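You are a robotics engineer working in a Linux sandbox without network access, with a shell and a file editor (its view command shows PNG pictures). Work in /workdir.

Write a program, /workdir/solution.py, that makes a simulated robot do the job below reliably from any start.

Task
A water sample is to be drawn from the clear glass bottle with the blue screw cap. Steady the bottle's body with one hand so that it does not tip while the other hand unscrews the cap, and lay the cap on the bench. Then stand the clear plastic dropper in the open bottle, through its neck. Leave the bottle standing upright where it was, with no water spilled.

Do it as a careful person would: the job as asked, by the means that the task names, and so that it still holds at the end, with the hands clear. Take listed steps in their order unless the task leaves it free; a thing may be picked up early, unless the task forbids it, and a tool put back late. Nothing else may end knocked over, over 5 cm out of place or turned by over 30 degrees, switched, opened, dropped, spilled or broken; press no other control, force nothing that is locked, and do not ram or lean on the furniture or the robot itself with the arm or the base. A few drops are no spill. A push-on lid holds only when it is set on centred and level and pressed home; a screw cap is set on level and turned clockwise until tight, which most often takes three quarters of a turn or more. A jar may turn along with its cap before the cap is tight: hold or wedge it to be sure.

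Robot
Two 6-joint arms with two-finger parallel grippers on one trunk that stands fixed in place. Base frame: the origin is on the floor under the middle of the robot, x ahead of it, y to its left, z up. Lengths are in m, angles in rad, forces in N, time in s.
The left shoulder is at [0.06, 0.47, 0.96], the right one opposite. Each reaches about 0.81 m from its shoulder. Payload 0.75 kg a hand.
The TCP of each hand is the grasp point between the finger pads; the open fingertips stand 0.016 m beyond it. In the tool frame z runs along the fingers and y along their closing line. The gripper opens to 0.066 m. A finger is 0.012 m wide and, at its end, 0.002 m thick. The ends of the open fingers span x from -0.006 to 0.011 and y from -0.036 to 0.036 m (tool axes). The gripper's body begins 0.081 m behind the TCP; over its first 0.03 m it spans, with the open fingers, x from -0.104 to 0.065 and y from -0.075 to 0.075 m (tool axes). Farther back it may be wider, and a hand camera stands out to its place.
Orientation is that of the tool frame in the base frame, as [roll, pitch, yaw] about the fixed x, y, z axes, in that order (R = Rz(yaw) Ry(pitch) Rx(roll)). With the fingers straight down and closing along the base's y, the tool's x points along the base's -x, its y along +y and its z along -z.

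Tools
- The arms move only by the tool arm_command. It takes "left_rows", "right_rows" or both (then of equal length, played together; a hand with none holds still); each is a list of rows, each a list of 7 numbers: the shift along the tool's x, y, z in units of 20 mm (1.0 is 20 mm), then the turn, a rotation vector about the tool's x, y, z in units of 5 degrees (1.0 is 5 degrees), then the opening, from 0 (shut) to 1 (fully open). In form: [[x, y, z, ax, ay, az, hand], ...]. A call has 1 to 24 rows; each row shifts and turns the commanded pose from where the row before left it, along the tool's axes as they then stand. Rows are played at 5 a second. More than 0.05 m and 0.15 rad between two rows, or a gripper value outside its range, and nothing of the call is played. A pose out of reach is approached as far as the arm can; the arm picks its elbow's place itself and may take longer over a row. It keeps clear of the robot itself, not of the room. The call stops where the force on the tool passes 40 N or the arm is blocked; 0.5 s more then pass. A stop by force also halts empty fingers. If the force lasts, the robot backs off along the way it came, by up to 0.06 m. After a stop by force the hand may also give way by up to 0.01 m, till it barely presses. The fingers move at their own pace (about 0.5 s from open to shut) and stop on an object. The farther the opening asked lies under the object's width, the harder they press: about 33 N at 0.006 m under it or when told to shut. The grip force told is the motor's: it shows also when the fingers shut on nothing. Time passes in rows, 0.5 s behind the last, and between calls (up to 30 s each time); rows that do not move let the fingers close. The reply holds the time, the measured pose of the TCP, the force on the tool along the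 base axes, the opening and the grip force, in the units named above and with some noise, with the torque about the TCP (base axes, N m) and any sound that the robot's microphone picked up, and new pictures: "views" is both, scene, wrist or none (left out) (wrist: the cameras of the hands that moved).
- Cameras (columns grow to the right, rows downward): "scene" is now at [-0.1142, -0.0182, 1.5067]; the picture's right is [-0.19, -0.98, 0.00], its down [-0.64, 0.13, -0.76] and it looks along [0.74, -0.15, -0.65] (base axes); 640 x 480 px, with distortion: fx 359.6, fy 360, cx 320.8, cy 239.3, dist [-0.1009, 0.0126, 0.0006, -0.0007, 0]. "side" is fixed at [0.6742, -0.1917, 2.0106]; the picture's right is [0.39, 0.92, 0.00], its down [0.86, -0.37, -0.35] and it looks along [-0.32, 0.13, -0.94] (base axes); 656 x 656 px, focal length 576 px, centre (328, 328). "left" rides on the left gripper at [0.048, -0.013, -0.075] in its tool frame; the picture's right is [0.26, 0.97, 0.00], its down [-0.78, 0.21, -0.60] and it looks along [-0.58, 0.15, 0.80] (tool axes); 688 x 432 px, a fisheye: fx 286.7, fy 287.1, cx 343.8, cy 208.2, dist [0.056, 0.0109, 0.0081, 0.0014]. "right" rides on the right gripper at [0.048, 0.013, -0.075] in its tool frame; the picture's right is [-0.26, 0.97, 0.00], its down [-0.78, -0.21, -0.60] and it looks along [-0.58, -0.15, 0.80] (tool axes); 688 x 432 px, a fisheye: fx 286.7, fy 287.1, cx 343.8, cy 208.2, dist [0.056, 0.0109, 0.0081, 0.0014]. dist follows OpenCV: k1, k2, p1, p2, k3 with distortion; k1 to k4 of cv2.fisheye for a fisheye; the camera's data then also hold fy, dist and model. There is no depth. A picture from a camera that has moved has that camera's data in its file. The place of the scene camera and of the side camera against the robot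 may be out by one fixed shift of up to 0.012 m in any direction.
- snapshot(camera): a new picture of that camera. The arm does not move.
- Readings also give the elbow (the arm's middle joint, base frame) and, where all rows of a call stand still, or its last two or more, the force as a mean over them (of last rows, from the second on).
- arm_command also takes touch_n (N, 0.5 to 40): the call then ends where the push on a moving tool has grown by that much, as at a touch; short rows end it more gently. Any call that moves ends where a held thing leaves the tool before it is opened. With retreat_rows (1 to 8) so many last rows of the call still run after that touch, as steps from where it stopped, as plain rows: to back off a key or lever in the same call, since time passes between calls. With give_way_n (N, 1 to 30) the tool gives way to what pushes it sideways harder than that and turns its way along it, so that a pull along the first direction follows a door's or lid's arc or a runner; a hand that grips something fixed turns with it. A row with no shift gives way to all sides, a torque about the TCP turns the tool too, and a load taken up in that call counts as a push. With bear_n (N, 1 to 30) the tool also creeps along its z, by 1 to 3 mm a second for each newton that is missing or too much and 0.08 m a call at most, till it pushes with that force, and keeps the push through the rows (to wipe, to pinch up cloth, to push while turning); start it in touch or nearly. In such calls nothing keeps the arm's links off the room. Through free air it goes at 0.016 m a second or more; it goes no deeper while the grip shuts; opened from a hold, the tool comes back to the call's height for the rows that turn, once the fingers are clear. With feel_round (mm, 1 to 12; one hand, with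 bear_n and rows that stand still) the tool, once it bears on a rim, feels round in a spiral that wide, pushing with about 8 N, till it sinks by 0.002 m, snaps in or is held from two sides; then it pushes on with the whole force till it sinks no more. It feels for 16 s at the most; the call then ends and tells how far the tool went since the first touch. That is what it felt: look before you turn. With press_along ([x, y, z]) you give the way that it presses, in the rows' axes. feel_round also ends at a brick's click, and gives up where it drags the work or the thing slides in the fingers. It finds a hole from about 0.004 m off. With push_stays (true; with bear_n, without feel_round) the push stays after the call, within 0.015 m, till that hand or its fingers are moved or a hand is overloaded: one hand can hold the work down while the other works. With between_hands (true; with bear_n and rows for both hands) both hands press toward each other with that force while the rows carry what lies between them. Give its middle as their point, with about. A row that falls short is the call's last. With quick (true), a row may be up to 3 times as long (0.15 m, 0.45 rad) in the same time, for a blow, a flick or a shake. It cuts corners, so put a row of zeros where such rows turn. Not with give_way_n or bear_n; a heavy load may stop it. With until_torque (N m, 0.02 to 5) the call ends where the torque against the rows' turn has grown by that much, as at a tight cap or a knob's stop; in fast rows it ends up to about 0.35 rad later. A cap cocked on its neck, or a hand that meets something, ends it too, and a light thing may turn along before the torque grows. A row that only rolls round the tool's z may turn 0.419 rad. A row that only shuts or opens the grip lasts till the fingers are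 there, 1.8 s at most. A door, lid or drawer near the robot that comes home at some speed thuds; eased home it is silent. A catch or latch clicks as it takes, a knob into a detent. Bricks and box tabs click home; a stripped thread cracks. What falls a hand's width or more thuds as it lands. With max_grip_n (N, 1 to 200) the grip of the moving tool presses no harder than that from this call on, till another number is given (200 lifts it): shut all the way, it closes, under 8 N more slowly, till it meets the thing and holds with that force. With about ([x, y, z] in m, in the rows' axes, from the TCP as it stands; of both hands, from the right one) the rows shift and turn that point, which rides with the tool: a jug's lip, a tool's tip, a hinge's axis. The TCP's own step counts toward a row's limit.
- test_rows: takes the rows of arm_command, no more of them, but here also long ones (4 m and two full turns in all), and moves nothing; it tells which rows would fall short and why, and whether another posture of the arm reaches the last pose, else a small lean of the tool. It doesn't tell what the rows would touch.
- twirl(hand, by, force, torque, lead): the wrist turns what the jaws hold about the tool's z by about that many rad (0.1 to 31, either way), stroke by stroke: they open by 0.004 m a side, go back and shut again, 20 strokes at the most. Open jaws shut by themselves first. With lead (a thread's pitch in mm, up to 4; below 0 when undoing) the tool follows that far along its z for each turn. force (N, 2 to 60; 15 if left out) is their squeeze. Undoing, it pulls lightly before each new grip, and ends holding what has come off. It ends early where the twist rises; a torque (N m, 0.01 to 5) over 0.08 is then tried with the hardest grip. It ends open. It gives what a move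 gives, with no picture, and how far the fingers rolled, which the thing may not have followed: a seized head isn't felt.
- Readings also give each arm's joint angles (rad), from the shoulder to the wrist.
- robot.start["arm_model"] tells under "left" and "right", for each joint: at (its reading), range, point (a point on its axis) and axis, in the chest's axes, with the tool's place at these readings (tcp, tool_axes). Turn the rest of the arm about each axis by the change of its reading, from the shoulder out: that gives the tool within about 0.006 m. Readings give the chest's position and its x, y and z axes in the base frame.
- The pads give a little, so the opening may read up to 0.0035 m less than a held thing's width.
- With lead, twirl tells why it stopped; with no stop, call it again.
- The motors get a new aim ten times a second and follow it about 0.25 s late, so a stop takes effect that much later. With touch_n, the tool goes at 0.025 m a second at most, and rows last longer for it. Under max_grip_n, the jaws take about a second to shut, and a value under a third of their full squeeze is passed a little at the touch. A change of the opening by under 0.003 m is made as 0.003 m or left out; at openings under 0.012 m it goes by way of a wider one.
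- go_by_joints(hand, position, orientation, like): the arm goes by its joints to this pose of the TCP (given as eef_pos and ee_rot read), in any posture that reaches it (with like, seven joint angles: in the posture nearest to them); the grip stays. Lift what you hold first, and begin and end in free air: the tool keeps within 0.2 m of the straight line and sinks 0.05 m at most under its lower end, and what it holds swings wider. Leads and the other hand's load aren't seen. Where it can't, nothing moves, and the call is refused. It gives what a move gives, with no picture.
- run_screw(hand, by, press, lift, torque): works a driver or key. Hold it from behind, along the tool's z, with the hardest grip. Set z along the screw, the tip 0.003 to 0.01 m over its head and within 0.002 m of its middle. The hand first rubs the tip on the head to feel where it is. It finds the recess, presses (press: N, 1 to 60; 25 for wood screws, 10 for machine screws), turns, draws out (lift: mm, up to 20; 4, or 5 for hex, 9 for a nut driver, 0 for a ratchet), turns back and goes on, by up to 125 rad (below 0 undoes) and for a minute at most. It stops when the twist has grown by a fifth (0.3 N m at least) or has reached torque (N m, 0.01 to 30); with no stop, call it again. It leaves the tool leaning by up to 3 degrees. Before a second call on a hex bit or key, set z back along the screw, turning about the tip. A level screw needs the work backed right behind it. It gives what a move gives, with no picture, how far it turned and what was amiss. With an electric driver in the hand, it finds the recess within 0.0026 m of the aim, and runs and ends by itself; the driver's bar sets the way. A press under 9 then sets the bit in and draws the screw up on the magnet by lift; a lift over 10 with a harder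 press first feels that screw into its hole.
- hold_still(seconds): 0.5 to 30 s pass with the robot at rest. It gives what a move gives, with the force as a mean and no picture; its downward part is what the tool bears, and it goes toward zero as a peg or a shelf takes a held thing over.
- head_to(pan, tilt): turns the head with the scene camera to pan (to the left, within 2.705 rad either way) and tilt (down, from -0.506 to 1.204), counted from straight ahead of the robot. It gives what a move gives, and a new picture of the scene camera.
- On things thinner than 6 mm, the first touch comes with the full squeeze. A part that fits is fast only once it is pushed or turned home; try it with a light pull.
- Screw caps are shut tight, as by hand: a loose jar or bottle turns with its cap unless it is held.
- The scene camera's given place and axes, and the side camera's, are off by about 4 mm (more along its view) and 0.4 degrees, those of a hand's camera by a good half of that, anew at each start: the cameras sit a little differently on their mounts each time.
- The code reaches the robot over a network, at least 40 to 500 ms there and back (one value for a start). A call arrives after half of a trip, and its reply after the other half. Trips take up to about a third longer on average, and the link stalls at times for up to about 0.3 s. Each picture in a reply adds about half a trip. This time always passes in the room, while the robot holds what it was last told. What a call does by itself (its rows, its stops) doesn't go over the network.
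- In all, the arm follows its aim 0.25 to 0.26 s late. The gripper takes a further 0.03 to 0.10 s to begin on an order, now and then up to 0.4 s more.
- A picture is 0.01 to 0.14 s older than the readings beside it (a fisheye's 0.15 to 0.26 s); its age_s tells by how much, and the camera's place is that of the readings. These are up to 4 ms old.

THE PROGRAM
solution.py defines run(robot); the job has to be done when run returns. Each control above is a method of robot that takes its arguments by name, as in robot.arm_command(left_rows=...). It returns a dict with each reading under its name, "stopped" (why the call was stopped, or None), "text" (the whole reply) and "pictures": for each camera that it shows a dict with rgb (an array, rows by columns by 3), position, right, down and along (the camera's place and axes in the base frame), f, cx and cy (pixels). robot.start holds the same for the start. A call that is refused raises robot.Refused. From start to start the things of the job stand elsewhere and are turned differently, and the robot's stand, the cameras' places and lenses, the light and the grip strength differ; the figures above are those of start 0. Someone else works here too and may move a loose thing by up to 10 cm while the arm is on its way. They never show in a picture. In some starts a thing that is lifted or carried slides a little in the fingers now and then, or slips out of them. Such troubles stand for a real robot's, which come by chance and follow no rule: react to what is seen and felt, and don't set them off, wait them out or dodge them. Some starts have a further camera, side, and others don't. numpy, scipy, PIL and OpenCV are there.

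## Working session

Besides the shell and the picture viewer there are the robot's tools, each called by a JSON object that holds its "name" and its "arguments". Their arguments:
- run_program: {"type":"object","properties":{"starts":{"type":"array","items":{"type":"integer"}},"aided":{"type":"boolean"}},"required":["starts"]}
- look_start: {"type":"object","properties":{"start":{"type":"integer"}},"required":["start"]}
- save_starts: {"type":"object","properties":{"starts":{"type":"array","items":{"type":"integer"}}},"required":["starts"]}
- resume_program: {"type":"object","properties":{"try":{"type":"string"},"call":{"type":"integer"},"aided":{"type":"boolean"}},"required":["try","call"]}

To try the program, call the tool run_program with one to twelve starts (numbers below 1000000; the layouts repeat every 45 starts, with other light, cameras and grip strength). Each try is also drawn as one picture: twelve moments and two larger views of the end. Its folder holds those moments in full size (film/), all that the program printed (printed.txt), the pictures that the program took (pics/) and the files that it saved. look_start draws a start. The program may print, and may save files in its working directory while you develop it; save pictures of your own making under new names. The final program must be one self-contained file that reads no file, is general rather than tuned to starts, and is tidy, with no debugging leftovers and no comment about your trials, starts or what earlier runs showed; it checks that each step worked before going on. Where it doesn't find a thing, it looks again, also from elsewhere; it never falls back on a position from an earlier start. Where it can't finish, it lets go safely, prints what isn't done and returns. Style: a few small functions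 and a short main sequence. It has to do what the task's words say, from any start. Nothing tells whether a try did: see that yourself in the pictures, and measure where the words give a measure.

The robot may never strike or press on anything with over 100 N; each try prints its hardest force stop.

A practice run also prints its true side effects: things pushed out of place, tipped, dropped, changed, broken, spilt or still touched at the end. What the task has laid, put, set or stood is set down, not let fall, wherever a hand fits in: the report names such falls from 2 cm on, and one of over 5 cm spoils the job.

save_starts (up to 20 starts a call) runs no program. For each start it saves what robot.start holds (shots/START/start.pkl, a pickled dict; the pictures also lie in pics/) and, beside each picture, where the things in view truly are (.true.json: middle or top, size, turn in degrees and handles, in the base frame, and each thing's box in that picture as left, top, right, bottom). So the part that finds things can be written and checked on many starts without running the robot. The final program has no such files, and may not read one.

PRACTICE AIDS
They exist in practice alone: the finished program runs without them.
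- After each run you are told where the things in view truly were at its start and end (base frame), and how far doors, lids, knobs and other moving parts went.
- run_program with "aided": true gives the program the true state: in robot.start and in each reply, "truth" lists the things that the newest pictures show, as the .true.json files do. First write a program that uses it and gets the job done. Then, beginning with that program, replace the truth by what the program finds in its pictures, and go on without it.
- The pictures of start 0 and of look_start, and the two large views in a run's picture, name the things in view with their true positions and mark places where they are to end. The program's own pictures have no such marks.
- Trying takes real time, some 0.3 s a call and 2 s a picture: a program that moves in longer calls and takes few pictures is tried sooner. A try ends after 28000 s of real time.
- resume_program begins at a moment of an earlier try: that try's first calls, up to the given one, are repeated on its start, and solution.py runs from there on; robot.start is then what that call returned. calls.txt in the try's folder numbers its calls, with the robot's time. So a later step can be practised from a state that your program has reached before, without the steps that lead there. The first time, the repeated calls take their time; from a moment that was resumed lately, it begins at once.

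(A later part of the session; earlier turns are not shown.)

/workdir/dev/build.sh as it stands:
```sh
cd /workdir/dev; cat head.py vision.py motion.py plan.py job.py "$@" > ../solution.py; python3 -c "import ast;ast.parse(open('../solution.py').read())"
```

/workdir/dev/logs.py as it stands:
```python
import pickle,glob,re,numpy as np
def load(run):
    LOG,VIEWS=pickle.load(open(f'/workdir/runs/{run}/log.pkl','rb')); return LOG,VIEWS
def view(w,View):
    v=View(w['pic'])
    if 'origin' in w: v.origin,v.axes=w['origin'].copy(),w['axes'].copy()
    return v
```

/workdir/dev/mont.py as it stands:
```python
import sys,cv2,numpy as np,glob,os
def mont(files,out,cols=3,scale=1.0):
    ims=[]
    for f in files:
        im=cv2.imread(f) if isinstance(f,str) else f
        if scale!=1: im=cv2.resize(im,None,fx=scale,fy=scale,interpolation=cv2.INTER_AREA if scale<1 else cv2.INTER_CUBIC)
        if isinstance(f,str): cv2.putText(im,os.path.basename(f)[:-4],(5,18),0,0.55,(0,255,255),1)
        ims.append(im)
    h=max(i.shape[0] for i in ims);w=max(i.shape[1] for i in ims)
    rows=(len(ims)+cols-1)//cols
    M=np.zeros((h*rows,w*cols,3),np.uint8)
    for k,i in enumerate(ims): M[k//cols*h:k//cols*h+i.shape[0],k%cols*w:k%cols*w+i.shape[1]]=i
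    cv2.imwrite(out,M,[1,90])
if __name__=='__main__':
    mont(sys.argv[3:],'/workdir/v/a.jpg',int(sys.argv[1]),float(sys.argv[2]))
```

```bash
cd /workdir/dev; cat job.py
```

```text
class Job:
    def __init__(self, robot):
        self.rig = Rig(robot)
        self.arms = [Arm(self.rig, "left"), Arm(self.rig, "right")]
        self.bench = self.bottle = self.dropper = self.cap = None
        self.home = self.first_seen = self.roles = self.keeper = self.load = None
        self.capped = True

    def head_views(self):
        yield self.rig.snapshot("scene")
        for pan, tilt in ((0.35, 0.8), (-0.35, 0.8), (0.0, 0.72)):
            yield View(self.rig.call("head_to", pan=pan, tilt=tilt)["pictures"]["scene"])

    def bottle_in(self, view, guess, reach):
        found, score = locate(view, capped_marks if self.capped else open_marks, guess, reach)
        return found if score > (0.45 if self.capped else 0.3 if np.max(reach) < 0.05 else 0.42) else None

    def dropper_in(self, view, centre, reach, heading=None):
        score, found = spot_dropper(view, centre, reach, heading, lambda points: self.bench.value(self.bench.bare, points)
                                    & ~view.behind_bottle(points, self.bottle))
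        return found if score > (0.38 if heading is None else 0.27) else None

    def find_bottle(self):
        for view in self.head_views():
            found = None if self.capped else self.bottle_in(view, self.bottle, 0.045)
            if found is None:
                found = self.bottle_in(view, np.array([0.5, 0, CAP_LEVEL]), [0.26, 0.38])
            if found is not None:
                self.bottle = at_height(found, CAP_LEVEL)
                self.bench = self.bench or Bench(view, self.bottle)
                return
        raise Failure("the bottle is not in sight")

    def find_dropper(self):
        for view in self.head_views():
            self.dropper = self.dropper_in(view, np.array([0.45, 0, DROPPER_LEVEL]), [0.2, 0.36])
            if self.dropper is not None:
                return
        raise Failure("the dropper is not in sight")

    def sight_bottle(self, arm, reach, needed=True, ranged=True):
        view = arm.look()
        found = self.bottle_in(view, self.bottle, reach)
        if found is None:
            if needed:
                raise Failure("the bottle is not where it was seen")
            return
        if ranged:
            arm.shift[2] += CAP_LEVEL - found[2]
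        else:
            found = view.origin + (found - view.origin) * apart(self.bottle, view.origin) / apart(found, view.origin)
        self.bottle = at_height(found, CAP_LEVEL)

    def take_bottle(self, arm):
        self.leave_bottle()
        arm.reach(*lookout_pose(arm, self.bottle))
        self.sight_bottle(arm, 0.045)
        arm.move(*hold_pose(arm, self.bottle, 0.1, 1.1, 0.7), tries=2)
        self.sight_bottle(arm, 0.02, needed=self.capped)
        arm.move(*hold_pose(arm, self.bottle, 0.06, NECK_LEVEL - 0.008), tries=2)
        if self.capped:
            self.sight_bottle(arm, 0.012, ranged=False)
        else:
            arm.look()
        self.keeper = arm
        self.grip_neck(self.bottle)

    def held_bottle(self):
        p, R = self.keeper.pose()
        return at_height(p + HOLD_DEPTH * R[:, 2], CAP_LEVEL)

    def grip_neck(self, place):
        self.keeper.grip(FULL_OPENING)
        self.keeper.move(*hold_pose(self.keeper, place), step=0.008, tries=2)
        if not 0.03 < self.keeper.grip(0) < 0.052:
            raise Failure("the bottle's neck is not in the hand")
        self.bottle = self.held_bottle()

    def grip_body(self):
        """The body is wider than the hand opens, so the fingers bear down on its upper end and shut there."""
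        arm = self.keeper
        for z in BODY_LEVEL - np.array([0, 0.005, 0.01]):
            arm.grip(0.064)
            arm.move(*hold_pose(arm, self.bottle, z=BODY_LEVEL + 0.02), step=0.004, tries=2)
            arm.move(*hold_pose(arm, self.bottle, z=z), step=0.003, learn=False)
            if arm.grip(0) > 0.06:
                return
        raise Failure("the bottle's body is not in the hand")

    def carry_bottle(self, goal):
        arm, length = self.keeper, apart(self.bottle, goal)
        if length > 0.012:
            z = arm.pose()[0][2]
            for place in np.linspace(self.bottle, goal, int(length / 0.05) + 2):
                arm.move(*hold_pose(arm, place, z=z + 0.018), step=0.006, tries=3)
                arm.check_held(0.03, "bottle")
            arm.touch_down(*hold_pose(arm, goal, z=z))
            self.bottle = self.held_bottle()

    def leave_bottle(self):
        if self.keeper is not None:
            arm, self.bottle, self.keeper = self.keeper, self.held_bottle(), None
            arm.grip(FULL_OPENING)
            arm.rise(NECK_LEVEL)
            arm.move(*hold_pose(arm, self.bottle, 0.06), step=0.008)
            arm.move(*hold_pose(arm, self.bottle, 0.12, 1.13, 0.7))
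            arm.park()

    def centre_over_cap(self, arm, roll):
        azimuth = arm.bearing(self.bottle)
        arm.reach(at_height(self.bottle - 0.07 * level(azimuth), 1.13), aim(azimuth, np.pi / 2))
        self.sight_bottle(arm, 0.045)
        arm.move(at_height(self.bottle, 1.085), aim(azimuth, np.pi / 2, roll), step=0.025, tries=2)
        self.sight_bottle(arm, 0.02)
        arm.move(at_height(self.bottle, CAP_LEVEL + 0.01), aim(azimuth, np.pi / 2, roll), step=0.01, tries=3)

    def cap_lifts_off(self, arm):
        (p, R), held = arm.pose(), self.keeper.pose()[0]
        arm.move(p + 0.015 * UP, R, step=0.004, learn=False)
        if arm.reading("width") > 0.04 and (arm.pose()[0] - p - self.keeper.pose()[0] + held)[2] > 0.009:
            return True
        arm.grip(0.058)
        arm.move(p, R, step=0.004, tries=3)
        return False

    def unscrew(self, arm):
        self.centre_over_cap(arm, STROKE / 2 - 1.2 * arm.side)
        for stroke in range(12):
            if not 0.04 < arm.grip(0) < 0.052:
                raise Failure("the cap is not in the hand")
            arm.roll(-STROKE)
            self.keeper.check_held(0.05, "bottle")
            if stroke >= 3 and self.cap_lifts_off(arm):
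                return
            arm.grip(0.058)
            arm.roll(STROKE)
        raise Failure("the cap does not come off")

    def open_bottle(self):
        """Brings the bottle within reach of both hands, takes its cap off and stands it back."""
        if not self.capped:
            return
        self.find_bottle()
        if self.home is None:
            self.find_dropper()
            self.first_seen, self.roles = self.bottle, plan_spot(self.arms, self.bench, self.bottle, self.dropper)
        spot, carrier, holder, twister = self.roles
        self.take_bottle(carrier)
        if self.home is None:
            self.home = self.bottle
        self.carry_bottle(spot)
        if holder is not carrier:
            self.take_bottle(holder)
        self.grip_body()
        self.unscrew(twister)
        self.capped, self.cap = False, plan_cap_place(twister, self.bench, self.bottle, self.home, self.dropper)
        self.load = twister, cap_poses(twister, self.cap)
        p, R = twister.pose()
        twister.move(p + 0.03 * UP, R, step=0.006)
        twister.move(p + 0.05 * UP - 0.11 * level(twister.bearing(p)), aim(twister.bearing(p), np.pi / 2))
        if holder is carrier:
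            self.grip_neck(self.held_bottle())
            self.carry_bottle(self.home)
        self.leave_bottle()

    def set_down(self):
        """Lays what a hand holds at the place that is kept for it; tells whether it was still in the hand."""
        (arm, (above, near, down)), self.load = self.load, None
        if arm.reading("width") > 0.003:
            arm.move(*near, step=0.02, tries=2)
            arm.touch_down(*down)
        width = arm.reading("width")
        if width > 0.003:
            arm.grip(width + 0.024)
            arm.move(*near, step=0.01)
        arm.move(*above)
        arm.grip(FULL_OPENING)
        arm.park()
        return width > 0.003

    def lay_cap(self):
        if self.load:
            self.load[0].move(*self.load[1][0], step=0.02)
            if not self.set_down():
                raise Failure("the cap slipped from the hand")

    def return_bottle(self):
        if self.home is not None:
            self.find_bottle()
            if apart(self.bottle, self.first_seen) > 0.022:
                self.take_bottle(self.roles[1])
                self.carry_bottle(self.home)
                self.leave_bottle()

    def survey_dropper(self, arm):
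        """Looks at the dropper from above; tells whether it lies as it was thought to."""
        centre, heading = self.dropper
        arm.reach(*survey_pose(arm, centre))
        view = arm.look()
        self.dropper = self.dropper_in(view, centre, 0.12) or self.dropper_in(view, centre, 0.035, heading)
        if self.dropper is None:
            raise Failure("the dropper is not where it was seen")
        return apart(self.dropper[0], centre) < 0.045 and np.cos(self.dropper[1] - heading) > 0.97

    def pick_dropper(self, arm, grip):
        above, near, _ = pick_poses(arm, self.dropper, *grip)
        arm.reach(*above)
        arm.move(*near, tries=2)
        self.dropper = self.dropper_in(arm.look(), self.dropper[0], 0.02, self.dropper[1])
        if self.dropper is None:
            raise Failure("the dropper is not where it was seen")
        self.load = arm, pick_poses(arm, self.dropper, *grip)
        p, R = self.load[1][2]
        arm.grip(0.036)
        arm.touch_down(p, R)
        arm.grip(0)
        arm.move(p + 0.04 * UP, R, step=0.008)
        arm.check_held(0.009 if grip[0] == BULB_GRIP else 0.003, "dropper")

    def take_dropper(self):
        """Takes the dropper by its bulb; where it lies badly for that, a hand first lays it anew."""
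        self.find_dropper()
        for patience in np.arange(1, 4, 0.4):
            cost, arm, grip = plan_pick(self.arms, self.dropper, self.bottle)
            if cost > patience:
                _, arm, grip = plan_fetch(self.arms, self.dropper, self.bottle)
            if not self.survey_dropper(arm):
                arm.park()
                continue
            self.pick_dropper(arm, grip)
            if cost <= patience:
                arm.move(*self.load[1][0])
                return arm, grip[1]
            place = plan_lay(self.arms, arm, grip, self.bench, self.dropper, self.bottle, self.cap)
            self.load = arm, pick_poses(arm, place or self.dropper, *grip)
            self.set_down()
            self.find_dropper()
        raise Failure("the dropper cannot be taken by its bulb")

    def aim_dropper(self, arm, lean, swing):
        """Looks from beside the bottle for its mouth, and for how the dropper sits in the fingers."""
        (grips, axes, oddness), scores, sightings = seats(lean), [], 0
        for aside in (0.04, 0.06, 0.03, 0.0, 0.05, 0.03):
            p, R = insert_poses(arm, self.bottle, lean, swing)[0]
            arm.move(p - aside * arm.side * R[:, 1], R, tries=2)
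            arm.check_held(0.003, "dropper")
            view = arm.look()
            scores.append(held_score(view, *arm.pose(), grips, axes))
            found = self.bottle_in(view, self.bottle, 0.045)
            if found is not None:
                self.bottle, sightings = at_height(found, CAP_LEVEL), sightings + 1
            if sightings == 3:
                best = (np.mean(scores[-3:], axis=0) - oddness).argmax()
                return grips[best], axes[best]
        raise Failure("the bottle is not where it was seen")

    def stem_in_mouth(self, arm):
        view = arm.look()
        mouth = self.bottle_in(view, self.bottle, 0.012)
        return mouth is not None and paled_rim(view, mouth, 0) > 0.005 > paled_rim(view, mouth, np.pi)

    def stand_dropper(self):
        self.find_bottle()
        arm, lean = self.take_dropper()
        swing = plan_insert(arm, self.bottle, lean)[1]
        arm.reach(*insert_poses(arm, self.bottle, lean, swing)[0])
        for _ in range(2):
            seat = self.aim_dropper(arm, lean, swing)
            above, over, halfway, (p, R) = insert_poses(arm, self.bottle, lean, swing, seat)
            arm.move(*over, step=0.006, tries=2)
            arm.look()
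            arm.move(*halfway, step=0.006, tries=2)
            if self.stem_in_mouth(arm):
                break
            arm.move(*above, step=0.01)
        else:
            raise Failure("the dropper misses the mouth")
        arm.move(p, R, step=0.006, tries=2)
        self.load = None
        arm.grip(0.04)
        arm.move(p + 0.04 * UP - 0.03 * R[:, 2], R, step=0.008)
        arm.move(p + 0.12 * UP - 0.06 * R[:, 2], R)
        arm.park()

    def check_bottle(self):
        self.find_bottle()
        if apart(self.bottle, self.first_seen) > 0.045:
            raise Failure("the bottle does not stand where it was")

    def let_go(self):
        self.leave_bottle()
        if self.load:
            arm, poses = self.load
            if np.linalg.norm(arm.pose()[0] - poses[1][0]) > 0.07:
                arm.rise(1.1 if arm.pose()[1][2, 2] < -0.7 else 1.22)
                arm.reach(*poses[0])
            self.set_down()
        for arm in self.arms:
            if np.abs(arm.joints() - PARKED).max() > 0.2:
                arm.grip(FULL_OPENING)
                arm.rise(1.12)
                arm.park()

    def attempt(self, step):
        for again in range(4):
            try:
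                if again:
                    self.let_go()
                step()
                return True
            except Failure as failure:
                print(f"Trouble: {failure}.")
        return False


def run(robot):
    job = Job(robot)
    steps = [("unscrew the cap", job.open_bottle), ("lay the cap on the bench", job.lay_cap),
             ("stand the bottle where it was", job.return_bottle), ("stand the dropper in the bottle", job.stand_dropper),
             ("see the bottle upright in its place", job.check_bottle)]
    while steps and job.attempt(steps[0][1]):
        steps.pop(0)
    if steps:
        job.attempt(job.let_go)
        if job.capped:
            job.attempt(job.return_bottle)
        print("Not done:", "; ".join(name for name, _ in steps))
```

```bash
cd /workdir/dev; cat dev_tail.py; cat show.py; cat t10.py
```

```text
import pickle,builtins,traceback
_dbg=open('dbg.txt','w')
def print(*a,**k): builtins.print(*a,**k,file=_dbg,flush=True)
np.set_printoptions(precision=3, suppress=True, linewidth=220)
LOG=[]; TRUE={}; VIEWS=[]
_call=Rig.call
def call(self,tool,**k):
    r=_call(self,tool,**k); LOG.append((tool,k,{a:b for a,b in r.items() if a!='pictures'}))
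    for t in r.get('truth',[]) or []:
        o=TRUE.get(t['name'])
        if o and t['name'] in ('cap','dropper','lab bottle','sponge') and np.linalg.norm(np.subtract(o['centre'],t['centre']))>0.01: print(f'[{len(LOG)}]      ~~',t['name'],o['centre'],'->',t['centre'],t.get('yaw'),t.get('tilt'))
        TRUE[t['name']]=t
    if r.get('stopped'): print(f'[{len(LOG)}] STOP',tool,r['stopped'][:90])
    if 'out of reach' in r.get('text',''): print(f'[{len(LOG)}] REACH',[l for l in r['text'].split('\n') if 'out of reach' in l])
    if 'sound' in r.get('text','') or 'heard' in r.get('text',''): print(f'[{len(LOG)}] SOUND',[l for l in r['text'].split('\n') if 'sound' in l or 'heard' in l])
    if tool in('snapshot','head_to'):
        VIEWS.append(dict(n=len(LOG),cam=k.get('camera','scene'),pic=list(r['pictures'].values())[0],truth={t['name']:t for t in r.get('truth',[]) or []},known=dict(TRUE)))
    return r
Rig.call=call
def note(a,tag='',p=None,R=None):
    p1,R1=a.pose(); e='' if p is None else 'err %s %s'%(np.round((p1-p)*1e3,1),np.round(np.degrees(rotvec(R1@R.T)),1))
    print(f"[{len(LOG)}] {a.name[0]} {tag}",p1,e,'w',a.reading('width'),'F',np.round(a.reading('contact_force')).astype(int),'b',np.round(a.bias*1e3).astype(int),'t',a.rig.state['time'])
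def wrap(cls,name,after):
    f=getattr(cls,name)
    def g(self,*a,**k):
        r=f(self,*a,**k); after(self,r,*a,**k); return r
    setattr(cls,name,g)
def tr(*names): return ' '.join(f"{n} {TRUE[n]['centre']} yaw {TRUE[n].get('yaw')} tilt {TRUE[n].get('tilt')};" for n in names if n in TRUE)
wrap(Arm,'move',lambda s,r,p,R,*a,**k:note(s,'mv',p,R))
wrap(Arm,'travel',lambda s,r,q:(note(s,'travel'),print('      dq',np.round((s.joints()-q)*1e3))))
wrap(Arm,'grip',lambda s,r,w:print(f'[{len(LOG)}]   {s.name[0]} grip {w:.3f} -> {r}'))
wrap(Arm,'look',lambda s,v:VIEWS[-1].update(origin=v.origin.copy(),axes=v.axes.copy(),pose=s.pose(),width=s.reading('width')))
wrap(Job,'sight_bottle',lambda s,r,arm,*a,**k:print(f'[{len(LOG)}]   bottle',s.bottle,'mount',arm.mount*1e3,'shift %.1f'%(arm.shift[2]*1e3),'twist',np.round(np.degrees(rotvec(arm.twist)),1),tr('lab bottle')))
wrap(Job,'dropper_in',lambda s,r,*a:print(f'[{len(LOG)}]   dropper',r and (r[0],round(np.degrees(r[1]))),tr('dropper')))
def show_tip():
    d=TRUE.get('dropper'); b=TRUE.get('lab bottle')
    if d and b:
        y,t=np.radians([d['yaw'],d['tilt']]); ax=np.array([np.cos(y)*abs(np.cos(t)),np.sin(y)*abs(np.cos(t)),-np.sin(t)])
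        tip=np.array(d['centre'])+0.0775*ax
        print('      TIP',np.round((tip-at_height(b['centre'],MOUTH_LEVEL))*1e3),'BULB',np.round((tip-0.13*ax-at_height(b['centre'],MOUTH_LEVEL))*1e3),tr('dropper','lab bottle'))
def fwrap(name,after):
    f=globals()[name]
    def g(*a,**k):
        r=f(*a,**k); after(r,*a,**k); return r
    globals()[name]=g
fwrap('locate',lambda r,*a:print('   locate %.2f'%r[1],r[0]))
fwrap('spot_dropper',lambda r,*a:print('   dropper score %.2f'%r[0]))
fwrap('paled_rim',lambda r,*a:print('   PALE',a[2],r))
fwrap('plan_spot',lambda r,*a:print('PLAN spot',r[0],r[1].name,r[2].name))
fwrap('plan_fetch',lambda r,*a:print('PLAN fetch',r[0],r[1].name,r[2]))
fwrap('plan_lay',lambda r,*a:print('PLAN lay',r))
fwrap('plan_cap_place',lambda r,*a:print('PLAN cap',r))
fwrap('held_score',lambda r,v,p,R,g,ax:print('      SEAT1 swing %.0f yaw %.1f score %.0f'%(np.degrees(np.arctan2(ax[r.argmax(),2],-ax[r.argmax(),0])),np.degrees(ax[r.argmax(),1]),r.max())))
wrap(Job,'aim_dropper',lambda s,r,arm,lean,swing:print('      SEAT lean %.2f pivot %.0f yaw %.1f aside %.0f'%(lean,np.degrees(np.arctan2(r[1][2],-r[1][0])-lean),np.degrees(r[1][1]),r[0][1]*1e3)))
wrap(Job,'pick_dropper',lambda s,r,arm,grip:print('PICKED',arm.name,grip,arm.reading('width')))
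wrap(Job,'stem_in_mouth',lambda s,r,arm:(print('   GUARD',r),show_tip()))
wrap(Job,'carry_bottle',lambda s,r,g:print('CARRIED',s.bottle,tr('lab bottle')))
wrap(Job,'grip_body',lambda s,r:print('BODY',s.keeper.reading('width'),s.keeper.pose()[0][2]))
_run=run
def run(robot):
    try: (globals().get('experiment') or _run)(robot)
    except Exception as e: print(traceback.format_exc()); builtins.print('EXC',len(LOG),repr(e))
    finally: pickle.dump((LOG,VIEWS),open('log.pkl','wb'))
import sys
from logs import *
from mont import mont
import cv2
cols,scale=int(sys.argv[1]),float(sys.argv[2]); ims=[]
for a in sys.argv[3:]:
    run,ns=a.split(':'); LOG,V=load(run)
    for n in ns.split(','):
        w=[w for w in V if w['n']==int(n)][0] if n[0]!='v' else V[int(n[1:])]
        im=np.ascontiguousarray(w['pic']['rgb'][:,:,::-1]); cv2.putText(im,f"{run} {w['n']} {w['cam']}",(5,18),0,0.6,(0,255,255),2); ims.append(im)
mont(ims,'../v/a.jpg',cols,scale)
import time
exec(''.join(open(f).read() for f in 'head.py vision.py motion.py plan.py'.split()))
from data import *
from mont import mont
class Rb: pass
np.set_printoptions(precision=2,suppress=True,linewidth=200)
ims=[]
for i in range(45):
    s,th=start(i); rb=Rb(); rb.start=s; rig=Rig(rb); arms=[Arm(rig,'left'),Arm(rig,'right')]
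    v=View(s['pictures']['scene']); d=th['dropper']; B=spot_cap(v,np.array([0.52,0,CAP_LEVEL]),[0.24,0.36]); b=Bench(v,B)
    D=(at_height(d['centre'],DROPPER_LEVEL),np.radians(d['yaw'])); t=time.time()
    B=at_height(th['lab bottle']['centre'],CAP_LEVEL)
    spot,K,H,T=plan_spot(arms,b,B,D); cap=plan_cap_place(T,b,B if K is H else spot,B,D)
    c,a,g=plan_pick(arms,D,B); D2=None; txt='%.2f %s %s'%(c,a.name[0],g[1:3])
    if c>0.8:
        c,a,g=plan_fetch(arms,D,B); D2=plan_lay(arms,a,g,b,D,B,cap); txt+=' | fetch %.2f %s %s'%(c,a.name[0],np.round(g,3))
        if D2 is not None: c,a,g=plan_pick(arms,D2,B); txt+=' -> %.2f %s %s'%(c,a.name[0],g[1:3])
        else: txt+=' NONE'
    print(i,'K',K.name[0],'H',H.name[0],txt,'t %.1f'%(time.time()-t))
    pts=grid([0.48,0.02,BENCH],[0.28,0.40],0.0025)
    im=(v.sample(v.rgb,pts)[:,:,::-1]*(0.6+0.4*(b.value(b.room,pts)>0))[...,None]).astype(np.uint8).copy()
    q=lambda p:tuple(np.round((np.array(p)[:2]-pts[0,0,:2])/0.0025).astype(int)[::-1])
    for DD,col in((D,(0,0,255)),(D2,(255,0,255))):
        if DD is not None: P=dropper_points(DD); cv2.line(im,q(P[0]),q(P[-1]),col,2); cv2.line(im,q(P[0]),q(P[2]),col,5)
    cv2.circle(im,q(B),14,(255,0,0),2); cv2.circle(im,q(spot),14,(0,160,0) if K is H else (0,140,255),2); cv2.line(im,q(B),q(spot),(0,160,0)); cv2.circle(im,q(cap),9,(255,0,0),-1)
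    im=im[::-1,::-1].copy(); cv2.putText(im,str(i),(5,20),0,0.7,(0,255,255),2); ims.append(im)
mont(ims,'../v/a.jpg',7,0.85)
```

```bash
cd /workdir/dev; sed -i 's/B=spot_cap(v,np.array(\[0.52,0,CAP_LEVEL\]),\[0.24,0.36\]);/B=at_height(locate(v,capped_marks,np.array([0.5,0,CAP_LEVEL]),[0.26,0.38])[0],CAP_LEVEL);/' t10.py; time python3 t10.py; sh build.sh dev_tail.py
```

```text
0 K r H l 3.10 r (0.0, -0.15) | fetch 0.16 l [-0.06  0.7   0.    3.14] -> 0.38 r (0.17, 0) t 0.2
1 K r H r 0.40 r (0.0, 0) t 0.1
2 K r H l 0.28 r (0.35, 0) t 0.1
3 K l H l 0.33 r (0.0, 0) t 0.1
4 K r H r inf l (0.0, 0) | fetch 0.35 l [0.01 0.5  0.   3.14] -> 0.78 r (0.0, 0) t 1.3
5 K r H l 3.03 r (0.52, -0.15) | fetch 0.06 l [-0.06  0.25  0.    3.14] -> 0.28 r (0.35, 0) t 0.5
6 K r H r 0.18 l (0.17, 0) t 0.1
7 K r H r 0.21 r (0.17, 0) t 0.1
8 K l H l 0.33 l (0.0, 0) t 0.1
9 K r H r 0.32 r (0.0, 0) t 0.1
10 K l H l 0.91 r (0.0, 0) | fetch 0.00 r [-0.06  0.    0.    3.14] -> 0.27 r (0.17, 0) t 0.3
11 K r H l 0.20 r (0.17, 0) t 0.1
12 K r H r 0.22 r (0.17, 0) t 0.1
13 K l H l 0.21 l (0.17, 0) t 0.1
14 K l H l 0.29 l (0.0, 0) t 0.1
15 K l H l 0.20 l (0.17, 0) t 0.1
16 K r H l 0.95 r (0.35, -0.15) | fetch 0.14 l [-0.06  0.5   0.    3.14] -> 0.20 r (0.17, 0) t 0.5
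17 K r H l inf l (0.0, 0) | fetch 0.11 l [-0.06  0.5   0.    0.  ] -> 0.38 r (0.52, 0) t 3.0
18 K l H r 2.12 l (0.0, -0.15) | fetch 0.02 r [-0.06  0.    0.    0.  ] -> 2.21 l (0.0, -0.15) t 1.5
19 K l H l 0.70 r (0.52, 0.15) t 0.1
20 K l H r inf l (0.0, 0) | fetch 0.06 r [-0.06  0.25  0.    0.  ] -> 0.37 l (0.35, 0) t 1.5
21 K r H l 0.79 r (0.0, 0.15) t 0.1
22 K l H l 0.21 l (0.17, 0) t 0.1
23 K r H r 0.22 r (0.17, 0) t 0.1
24 K r H r 0.55 r (0.0, 0) t 0.1
25 K l H l 0.89 l (0.0, 0.15) | fetch 0.07 l [-0.06  0.25  0.    3.14] -> 0.37 r (0.52, 0) t 4.5
26 K r H l inf l (0.0, 0) | fetch 0.19 l [-0.06  0.7   0.    3.14] -> 0.20 r (0.17, 0) t 0.5
27 K l H l 0.21 l (0.17, 0) t 0.1
28 K r H l 0.51 r (0.17, 0.15) t 0.1
29 K r H l 0.46 r (0.52, 0) t 0.1
30 K l H l 2.51 l (0.0, 0.15) | fetch 0.14 r [-0.06  0.5   0.    3.14] -> 0.20 l (0.17, 0) t 0.2
31 K r H r 0.41 r (0.35, 0) t 0.1
32 K r H l inf l (0.0, 0) | fetch 0.12 r [-0.06  0.5   0.    3.14] -> 0.37 r (0.0, 0) t 0.5
33 K r H r 0.28 r (0.17, 0) t 0.1
34 K r H r 0.53 r (0.0, 0) t 0.1
35 K r H r 0.20 r (0.17, 0) t 0.1
36 K l H r 0.51 l (0.17, -0.15) t 0.1
37 K r H r 0.33 r (0.0, 0) t 0.1
38 K l H r inf l (0.0, 0) | fetch 0.25 r [-0.06  0.7   0.    3.14] -> 0.34 l (0.17, 0) t 0.5
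39 K l H r inf l (0.0, 0) | fetch 0.22 l [-0.06  0.7   0.    3.14] -> 0.20 l (0.17, 0) t 0.5
40 K r H l 2.21 r (0.17, -0.15) | fetch 0.13 l [-0.06  0.5   0.    3.14] -> 0.29 r (0.35, 0) t 0.3
41 K r H r 1.37 r (0.0, 0.15) | fetch 0.00 l [-0.06  0.    0.    3.14] -> 0.19 r (0.17, 0) t 0.4
42 K r H r 0.89 r (0.0, 0) | fetch 0.06 r [-0.06  0.25  0.    3.14] -> 0.32 r (0.17, 0) t 0.2
43 K r H r 0.30 r (0.35, 0) t 0.1
44 K l H l 5.47 l (0.0, -0.15) | fetch 0.21 l [0.01 0.   0.   0.  ] -> 0.33 l (0.0, 0) t 0.3
real	1m40.829s
user	1m32.521s
sys	0m10.464s
```

{"name": "run_program", "arguments": {"starts": [2,11,20,22,23,24,25,26,27,28,29,30], "aided": true}}

```text
start 2: the program ran to its end; ended at 419 s after 232 calls; force stops 0; side effects: none; picture: runs/016_start2/film.png
truly, at the start (base frame, m): lab bottle middle [0.569, -0.119, 0.978], turned 94.0 degrees; dropper middle [0.499, -0.015, 0.917], turned 24.0 degrees; bench scale tare button middle [0.534, 0.395, 0.929], slid to -0.0 (shut 0.0, open 0.002); soil core middle [0.562, 0.642, 0.939], turned -91.0 degrees; bench scale middle [0.62, 0.45, 0.919], turned -90.0 degrees; soil core middle [0.562, 0.72, 0.939], turned -98.0 degrees; soil core middle [0.638, 0.642, 0.939], turned -70.0 degrees; sampling spoon middle [0.586, 0.274, 0.914], turned 5.0 degrees
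truly, at the end (base frame, m): lab bottle middle [0.569, -0.117, 0.978], turned 96.0 degrees; dropper middle [0.574, -0.115, 0.993], turned -120.0 degrees; bench scale tare button middle [0.534, 0.395, 0.929], slid to -0.0 (shut 0.0, open 0.002); soil core middle [0.562, 0.642, 0.939], turned -91.0 degrees; bench scale middle [0.62, 0.45, 0.919], turned -90.0 degrees; soil core middle [0.562, 0.72, 0.939], turned -98.0 degrees; sampling spoon middle [0.586, 0.274, 0.914], turned 5.0 degrees; soil core middle [0.638, 0.642, 0.939], turned -70.0 degrees
truly, parts that move: bench scale tare button slides from 0 (shut) to 2 (open) mm: -0 at the start, -0 to -0 on the way, -0 at the end

start 11: the program ran to its end; ended at 371 s after 198 calls; force stops 0; side effects: none; picture: runs/016_start11/film.png
truly, at the start (base frame, m): lab bottle middle [0.587, -0.114, 0.978], turned 128.0 degrees; dropper middle [0.358, 0.05, 0.917], turned 34.0 degrees; bench scale tare button middle [0.584, 0.345, 0.929], slid to -0.0 (shut 0.0, open 0.002); soil core middle [0.612, 0.592, 0.939], turned -91.0 degrees; soil core middle [0.612, 0.67, 0.939], turned -98.0 degrees; bench scale middle [0.67, 0.4, 0.919], turned -90.0 degrees
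truly, at the end (base frame, m): lab bottle middle [0.517, -0.145, 0.978], turned 140.0 degrees; dropper middle [0.513, -0.148, 0.992], turned 26.0 degrees; cap middle [0.516, -0.271, 0.923], turned -93.0 degrees; bench scale tare button middle [0.584, 0.345, 0.929], slid to -0.0 (shut 0.0, open 0.002); soil core middle [0.612, 0.592, 0.939], turned -91.0 degrees; soil core middle [0.612, 0.67, 0.939], turned -98.0 degrees
truly, parts that move: bench scale tare button slides from 0 (shut) to 2 (open) mm: -0 at the start, -0 to -0 on the way, -0 at the end

start 20: the program ran to its end; ended at 406 s after 202 calls; force stops 0; side effects: none; picture: runs/016_start20/film.png
truly, at the start (base frame, m): lab bottle middle [0.57, 0.13, 0.978], turned 138.0 degrees; dropper middle [0.471, -0.015, 0.917], turned 36.0 degrees; bench scale tare button middle [0.534, 0.595, 0.929], slid to -0.0 (shut 0.0, open 0.002); nail brush middle [0.58, 0.38, 0.927], turned 0.0 degrees; sampling spoon middle [0.586, 0.474, 0.914], turned 5.0 degrees; sponge middle [0.57, 0.28, 0.926]; bench scale middle [0.62, 0.65, 0.919], turned -90.0 degrees; cap middle [0.57, 0.13, 1.039], turned 138.0 degrees
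truly, at the end (base frame, m): lab bottle middle [0.572, 0.125, 0.978], turned 138.0 degrees; dropper middle [0.573, 0.124, 0.993], turned 102.0 degrees; bench scale tare button middle [0.534, 0.595, 0.929], slid to -0.0 (shut 0.0, open 0.002); nail brush middle [0.58, 0.38, 0.927], turned 0.0 degrees; sampling spoon middle [0.586, 0.474, 0.914], turned 5.0 degrees; sponge middle [0.57, 0.28, 0.926]; bench scale middle [0.62, 0.65, 0.919], turned -90.0 degrees
truly, parts that move: bench scale tare button slides from 0 (shut) to 2 (open) mm: -0 at the start, -0 to -0 on the way, -0 at the end

start 22: the program ran to its end; ended at 248 s after 138 calls; force stops 0; side effects: none; picture: runs/016_start22/film.png
truly, at the start (base frame, m): lab bottle middle [0.56, 0.094, 0.978], turned -41.0 degrees; dropper middle [0.351, 0.085, 0.917], turned 22.0 degrees; bench scale tare button middle [0.534, 0.595, 0.929], slid to -0.0 (shut 0.0, open 0.002); nail brush middle [0.58, 0.38, 0.927], turned 0.0 degrees; sampling spoon middle [0.586, 0.474, 0.914], turned 5.0 degrees; sponge middle [0.57, 0.28, 0.926]; bench scale middle [0.62, 0.65, 0.919], turned -90.0 degrees
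truly, at the end (base frame, m): lab bottle middle [0.564, 0.093, 0.978], turned -42.0 degrees; dropper middle [0.564, 0.09, 0.993], turned 123.0 degrees; bench scale tare button middle [0.534, 0.595, 0.929], slid to -0.0 (shut 0.0, open 0.002); nail brush middle [0.58, 0.38, 0.927], turned 0.0 degrees; sampling spoon middle [0.586, 0.474, 0.914], turned 5.0 degrees; sponge middle [0.57, 0.28, 0.926]; cap middle [0.471, -0.155, 0.923], turned 65.0 degrees; bench scale middle [0.62, 0.65, 0.919], turned -90.0 degrees
truly, parts that move: bench scale tare button slides from 0 (shut) to 2 (open) mm: -0 at the start, -0 to -0 on the way, -0 at the end

start 23: the program ran to its end; ended at 302 s after 164 calls; force stops 0; side effects: none; picture: runs/016_start23/film.png
truly, at the start (base frame, m): lab bottle middle [0.4, 0.017, 0.978], turned -8.0 degrees; dropper middle [0.373, -0.118, 0.917], turned 120.0 degrees; bench scale tare button middle [0.534, 0.495, 0.929], slid to -0.0 (shut 0.0, open 0.002); sampling spoon middle [0.586, 0.374, 0.914], turned 5.0 degrees; bench scale middle [0.62, 0.55, 0.919], turned -90.0 degrees; nail brush middle [0.58, 0.28, 0.927], turned 0.0 degrees; soil core middle [0.562, 0.742, 0.939], turned -91.0 degrees
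truly, at the end (base frame, m): lab bottle middle [0.4, 0.018, 0.978], turned -14.0 degrees; dropper middle [0.403, 0.019, 0.992], turned 115.0 degrees; bench scale tare button middle [0.534, 0.495, 0.929], slid to -0.0 (shut 0.0, open 0.002); cap middle [0.393, 0.212, 0.923], turned 22.0 degrees; sampling spoon middle [0.586, 0.374, 0.914], turned 5.0 degrees; bench scale middle [0.62, 0.55, 0.919], turned -90.0 degrees; nail brush middle [0.58, 0.28, 0.927], turned 0.0 degrees; soil core middle [0.562, 0.742, 0.939], turned -91.0 degrees
truly, parts that move: bench scale tare button slides from 0 (shut) to 2 (open) mm: -0 at the start, -0 to -0 on the way, -0 at the end

start 24: the program ran to its end; ended at 347 s after 164 calls; force stops 1, the hardest at 45 N; side effects: none; picture: runs/016_start24/film.png
truly, at the start (base frame, m): lab bottle middle [0.512, 0.07, 0.978], turned -51.0 degrees; dropper middle [0.302, -0.035, 0.917], turned 108.0 degrees; bench scale tare button middle [0.534, 0.495, 0.929], slid to -0.0 (shut 0.0, open 0.002); sampling spoon middle [0.586, 0.374, 0.914], turned 5.0 degrees; bench scale middle [0.62, 0.55, 0.919], turned -90.0 degrees; nail brush middle [0.58, 0.28, 0.927], turned 0.0 degrees; soil core middle [0.562, 0.742, 0.939], turned -91.0 degrees
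truly, at the end (base frame, m): lab bottle middle [0.514, 0.078, 0.978], turned -51.0 degrees; dropper middle [0.514, 0.078, 0.991], turned 83.0 degrees; bench scale tare button middle [0.534, 0.495, 0.929], slid to -0.0 (shut 0.0, open 0.002); cap middle [0.456, 0.233, 0.923], turned -16.0 degrees; sampling spoon middle [0.586, 0.374, 0.914], turned 5.0 degrees; bench scale middle [0.62, 0.55, 0.919], turned -90.0 degrees; nail brush middle [0.58, 0.28, 0.927], turned 0.0 degrees; soil core middle [0.562, 0.742, 0.939], turned -91.0 degrees
truly, parts that move: bench scale tare button slides from 0 (shut) to 2 (open) mm: -0 at the start, -0 to -0 on the way, -0 at the end

start 25: the program ran to its end; ended at 403 s after 195 calls; force stops 0; side effects: lab bottle tipped; spilled 20 ml or g; lab bottle was pushed out of place; something was spilt; picture: runs/016_start25/film.png
truly, at the start (base frame, m): lab bottle middle [0.475, -0.1, 0.978], turned 105.0 degrees; dropper middle [0.442, 0.141, 0.917], turned -167.0 degrees; bench scale tare button middle [0.534, 0.595, 0.929], slid to -0.0 (shut 0.0, open 0.002); nail brush middle [0.58, 0.38, 0.927], turned 0.0 degrees; sampling spoon middle [0.586, 0.474, 0.914], turned 5.0 degrees; sponge middle [0.57, 0.28, 0.926]; cap middle [0.475, -0.1, 1.039], turned 105.0 degrees; bench scale middle [0.62, 0.65, 0.919], turned -90.0 degrees
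truly, at the end (base frame, m): lab bottle middle [0.559, -0.04, 0.945], turned 118.0 degrees; dropper middle [0.364, -0.063, 0.917], turned 64.0 degrees; bench scale tare button middle [0.534, 0.595, 0.929], slid to -0.0 (shut 0.0, open 0.002); nail brush middle [0.58, 0.38, 0.927], turned 0.0 degrees; sampling spoon middle [0.586, 0.474, 0.914], turned 5.0 degrees; sponge middle [0.57, 0.28, 0.926]; bench scale middle [0.62, 0.65, 0.919], turned -90.0 degrees
truly, parts that move: bench scale tare button slides from 0 (shut) to 2 (open) mm: -0 at the start, -0 to -0 on the way, -0 at the end

start 26: the program ran to its end; ended at 488 s after 263 calls; force stops 0; side effects: none; picture: runs/016_start26/film.png
truly, at the start (base frame, m): lab bottle middle [0.606, -0.13, 0.978], turned -140.0 degrees; dropper middle [0.409, -0.001, 0.917], turned 160.0 degrees; bench scale tare button middle [0.534, 0.395, 0.929], slid to -0.0 (shut 0.0, open 0.002); soil core middle [0.562, 0.642, 0.939], turned -91.0 degrees; bench scale middle [0.62, 0.45, 0.919], turned -90.0 degrees; soil core middle [0.562, 0.72, 0.939], turned -98.0 degrees; soil core middle [0.638, 0.642, 0.939], turned -70.0 degrees; sampling spoon middle [0.586, 0.274, 0.914], turned 5.0 degrees
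truly, at the end (base frame, m): lab bottle middle [0.604, -0.127, 0.978], turned 178.0 degrees; dropper middle [0.602, -0.129, 0.992], turned 63.0 degrees; bench scale tare button middle [0.534, 0.395, 0.929], slid to -0.0 (shut 0.0, open 0.002); soil core middle [0.562, 0.642, 0.939], turned -91.0 degrees; cap middle [0.549, -0.273, 0.923], turned -22.0 degrees; bench scale middle [0.62, 0.45, 0.919], turned -90.0 degrees; soil core middle [0.638, 0.642, 0.939], turned -70.0 degrees
truly, parts that move: bench scale tare button slides from 0 (shut) to 2 (open) mm: -0 at the start, -0 to -0 on the way, -0 at the end

start 27: the program ran to its end; ended at 319 s after 148 calls; force stops 0; side effects: none; picture: runs/016_start27/film.png
truly, at the start (base frame, m): lab bottle middle [0.56, 0.157, 0.978], turned 161.0 degrees; dropper middle [0.398, 0.174, 0.917], turned -2.0 degrees; bench scale tare button middle [0.534, 0.595, 0.929], slid to -0.0 (shut 0.0, open 0.002); nail brush middle [0.58, 0.38, 0.927], turned 0.0 degrees; sampling spoon middle [0.586, 0.474, 0.914], turned 5.0 degrees; sponge middle [0.57, 0.28, 0.926]; cap middle [0.56, 0.157, 1.039], turned 161.0 degrees; bench scale middle [0.62, 0.65, 0.919], turned -90.0 degrees
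truly, at the end (base frame, m): lab bottle middle [0.562, 0.153, 0.978], turned 159.0 degrees; dropper middle [0.559, 0.156, 0.992], turned 20.0 degrees; bench scale tare button middle [0.534, 0.595, 0.929], slid to -0.0 (shut 0.0, open 0.002); nail brush middle [0.58, 0.38, 0.927], turned 0.0 degrees; sampling spoon middle [0.586, 0.474, 0.914], turned 5.0 degrees; sponge middle [0.57, 0.28, 0.926]; bench scale middle [0.62, 0.65, 0.919], turned -90.0 degrees; cap middle [0.473, -0.14, 0.923], turned -96.0 degrees
truly, parts that move: bench scale tare button slides from 0 (shut) to 2 (open) mm: -0 at the start, -0 to -0 on the way, -0 at the end

start 28: the program ran to its end; ended at 369 s after 200 calls; force stops 0; side effects: none; picture: runs/016_start28/film.png
truly, at the start (base frame, m): lab bottle middle [0.634, -0.215, 0.978], turned 146.0 degrees; dropper middle [0.395, -0.042, 0.917], turned -37.0 degrees; soil core middle [0.562, 0.542, 0.939], turned -91.0 degrees; bench scale tare button middle [0.534, 0.295, 0.929], slid to -0.0 (shut 0.0, open 0.002); soil core middle [0.562, 0.62, 0.939], turned -98.0 degrees; cap middle [0.634, -0.215, 1.039], turned 146.0 degrees; soil core middle [0.638, 0.542, 0.939], turned -70.0 degrees; soil core middle [0.562, 0.698, 0.939], turned -105.0 degrees; core tray middle [0.6, 0.62, 0.918], turned -90.0 degrees; bench scale middle [0.62, 0.35, 0.919], turned -90.0 degrees; soil core middle [0.638, 0.62, 0.939], turned -77.0 degrees
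truly, at the end (base frame, m): lab bottle middle [0.64, -0.213, 0.978], turned 148.0 degrees; dropper middle [0.636, -0.212, 0.992], turned 41.0 degrees; cap middle [0.502, -0.378, 0.923], turned -78.0 degrees; soil core middle [0.562, 0.542, 0.939], turned -91.0 degrees; bench scale tare button middle [0.534, 0.295, 0.929], slid to -0.0 (shut 0.0, open 0.002); soil core middle [0.562, 0.62, 0.939], turned -98.0 degrees; soil core middle [0.638, 0.542, 0.939], turned -70.0 degrees; soil core middle [0.562, 0.698, 0.939], turned -105.0 degrees; bench scale middle [0.62, 0.35, 0.919], turned -90.0 degrees; core tray middle [0.6, 0.62, 0.918], turned -90.0 degrees; soil core middle [0.638, 0.62, 0.939], turned -77.0 degrees
truly, parts that move: bench scale tare button slides from 0 (shut) to 2 (open) mm: -0 at the start, -0 to -0 on the way, -0 at the end

start 29: the program ran to its end; ended at 236 s after 130 calls; force stops 0; side effects: none; picture: runs/016_start29/film.png
truly, at the start (base frame, m): lab bottle middle [0.433, -0.206, 0.978], turned 67.0 degrees; dropper middle [0.465, -0.047, 0.917], turned -20.0 degrees; cap middle [0.433, -0.206, 1.039], turned 67.0 degrees; bench scale tare button middle [0.534, 0.495, 0.929], slid to -0.0 (shut 0.0, open 0.002); sampling spoon middle [0.586, 0.374, 0.914], turned 5.0 degrees; bench scale middle [0.62, 0.55, 0.919], turned -90.0 degrees; nail brush middle [0.58, 0.28, 0.927], turned 0.0 degrees
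truly, at the end (base frame, m): lab bottle middle [0.425, -0.195, 0.978], turned 70.0 degrees; dropper middle [0.421, -0.197, 0.992], turned 95.0 degrees; bench scale tare button middle [0.534, 0.495, 0.929], slid to -0.0 (shut 0.0, open 0.002); sampling spoon middle [0.586, 0.374, 0.914], turned 5.0 degrees; bench scale middle [0.62, 0.55, 0.919], turned -90.0 degrees; nail brush middle [0.58, 0.28, 0.927], turned 0.0 degrees; cap middle [0.33, -0.097, 0.923], turned -133.0 degrees; soil core middle [0.562, 0.742, 0.939], turned -91.0 degrees
truly, parts that move: bench scale tare button slides from 0 (shut) to 2 (open) mm: -0 at the start, -0 to -0 on the way, -0 at the end

start 30: the program ran to its end; ended at 350 s after 189 calls; force stops 5, the hardest at 41 N; side effects: none; picture: runs/016_start30/film.png
truly, at the start (base frame, m): lab bottle middle [0.504, -0.019, 0.978], turned -173.0 degrees; dropper middle [0.352, 0.007, 0.917], turned -171.0 degrees; bench scale tare button middle [0.534, 0.395, 0.929], slid to -0.0 (shut 0.0, open 0.002); soil core middle [0.562, 0.642, 0.939], turned -91.0 degrees; bench scale middle [0.62, 0.45, 0.919], turned -90.0 degrees; soil core middle [0.562, 0.72, 0.939], turned -98.0 degrees; soil core middle [0.638, 0.642, 0.939], turned -70.0 degrees; sampling spoon middle [0.586, 0.274, 0.914], turned 5.0 degrees
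truly, at the end (base frame, m): lab bottle middle [0.509, -0.024, 0.978], turned -174.0 degrees; dropper middle [0.51, -0.024, 0.993], turned 154.0 degrees; bench scale tare button middle [0.534, 0.395, 0.929], slid to -0.0 (shut 0.0, open 0.002); soil core middle [0.562, 0.642, 0.939], turned -91.0 degrees; cap middle [0.47, -0.204, 0.923], turned -68.0 degrees; bench scale middle [0.62, 0.45, 0.919], turned -90.0 degrees; soil core middle [0.562, 0.72, 0.939], turned -98.0 degrees; soil core middle [0.638, 0.642, 0.939], turned -70.0 degrees; sampling spoon middle [0.586, 0.274, 0.914], turned 5.0 degrees
truly, parts that move: bench scale tare button slides from 0 (shut) to 2 (open) mm: -0 at the start, -0 to -0 on the way, -0 at the end
```

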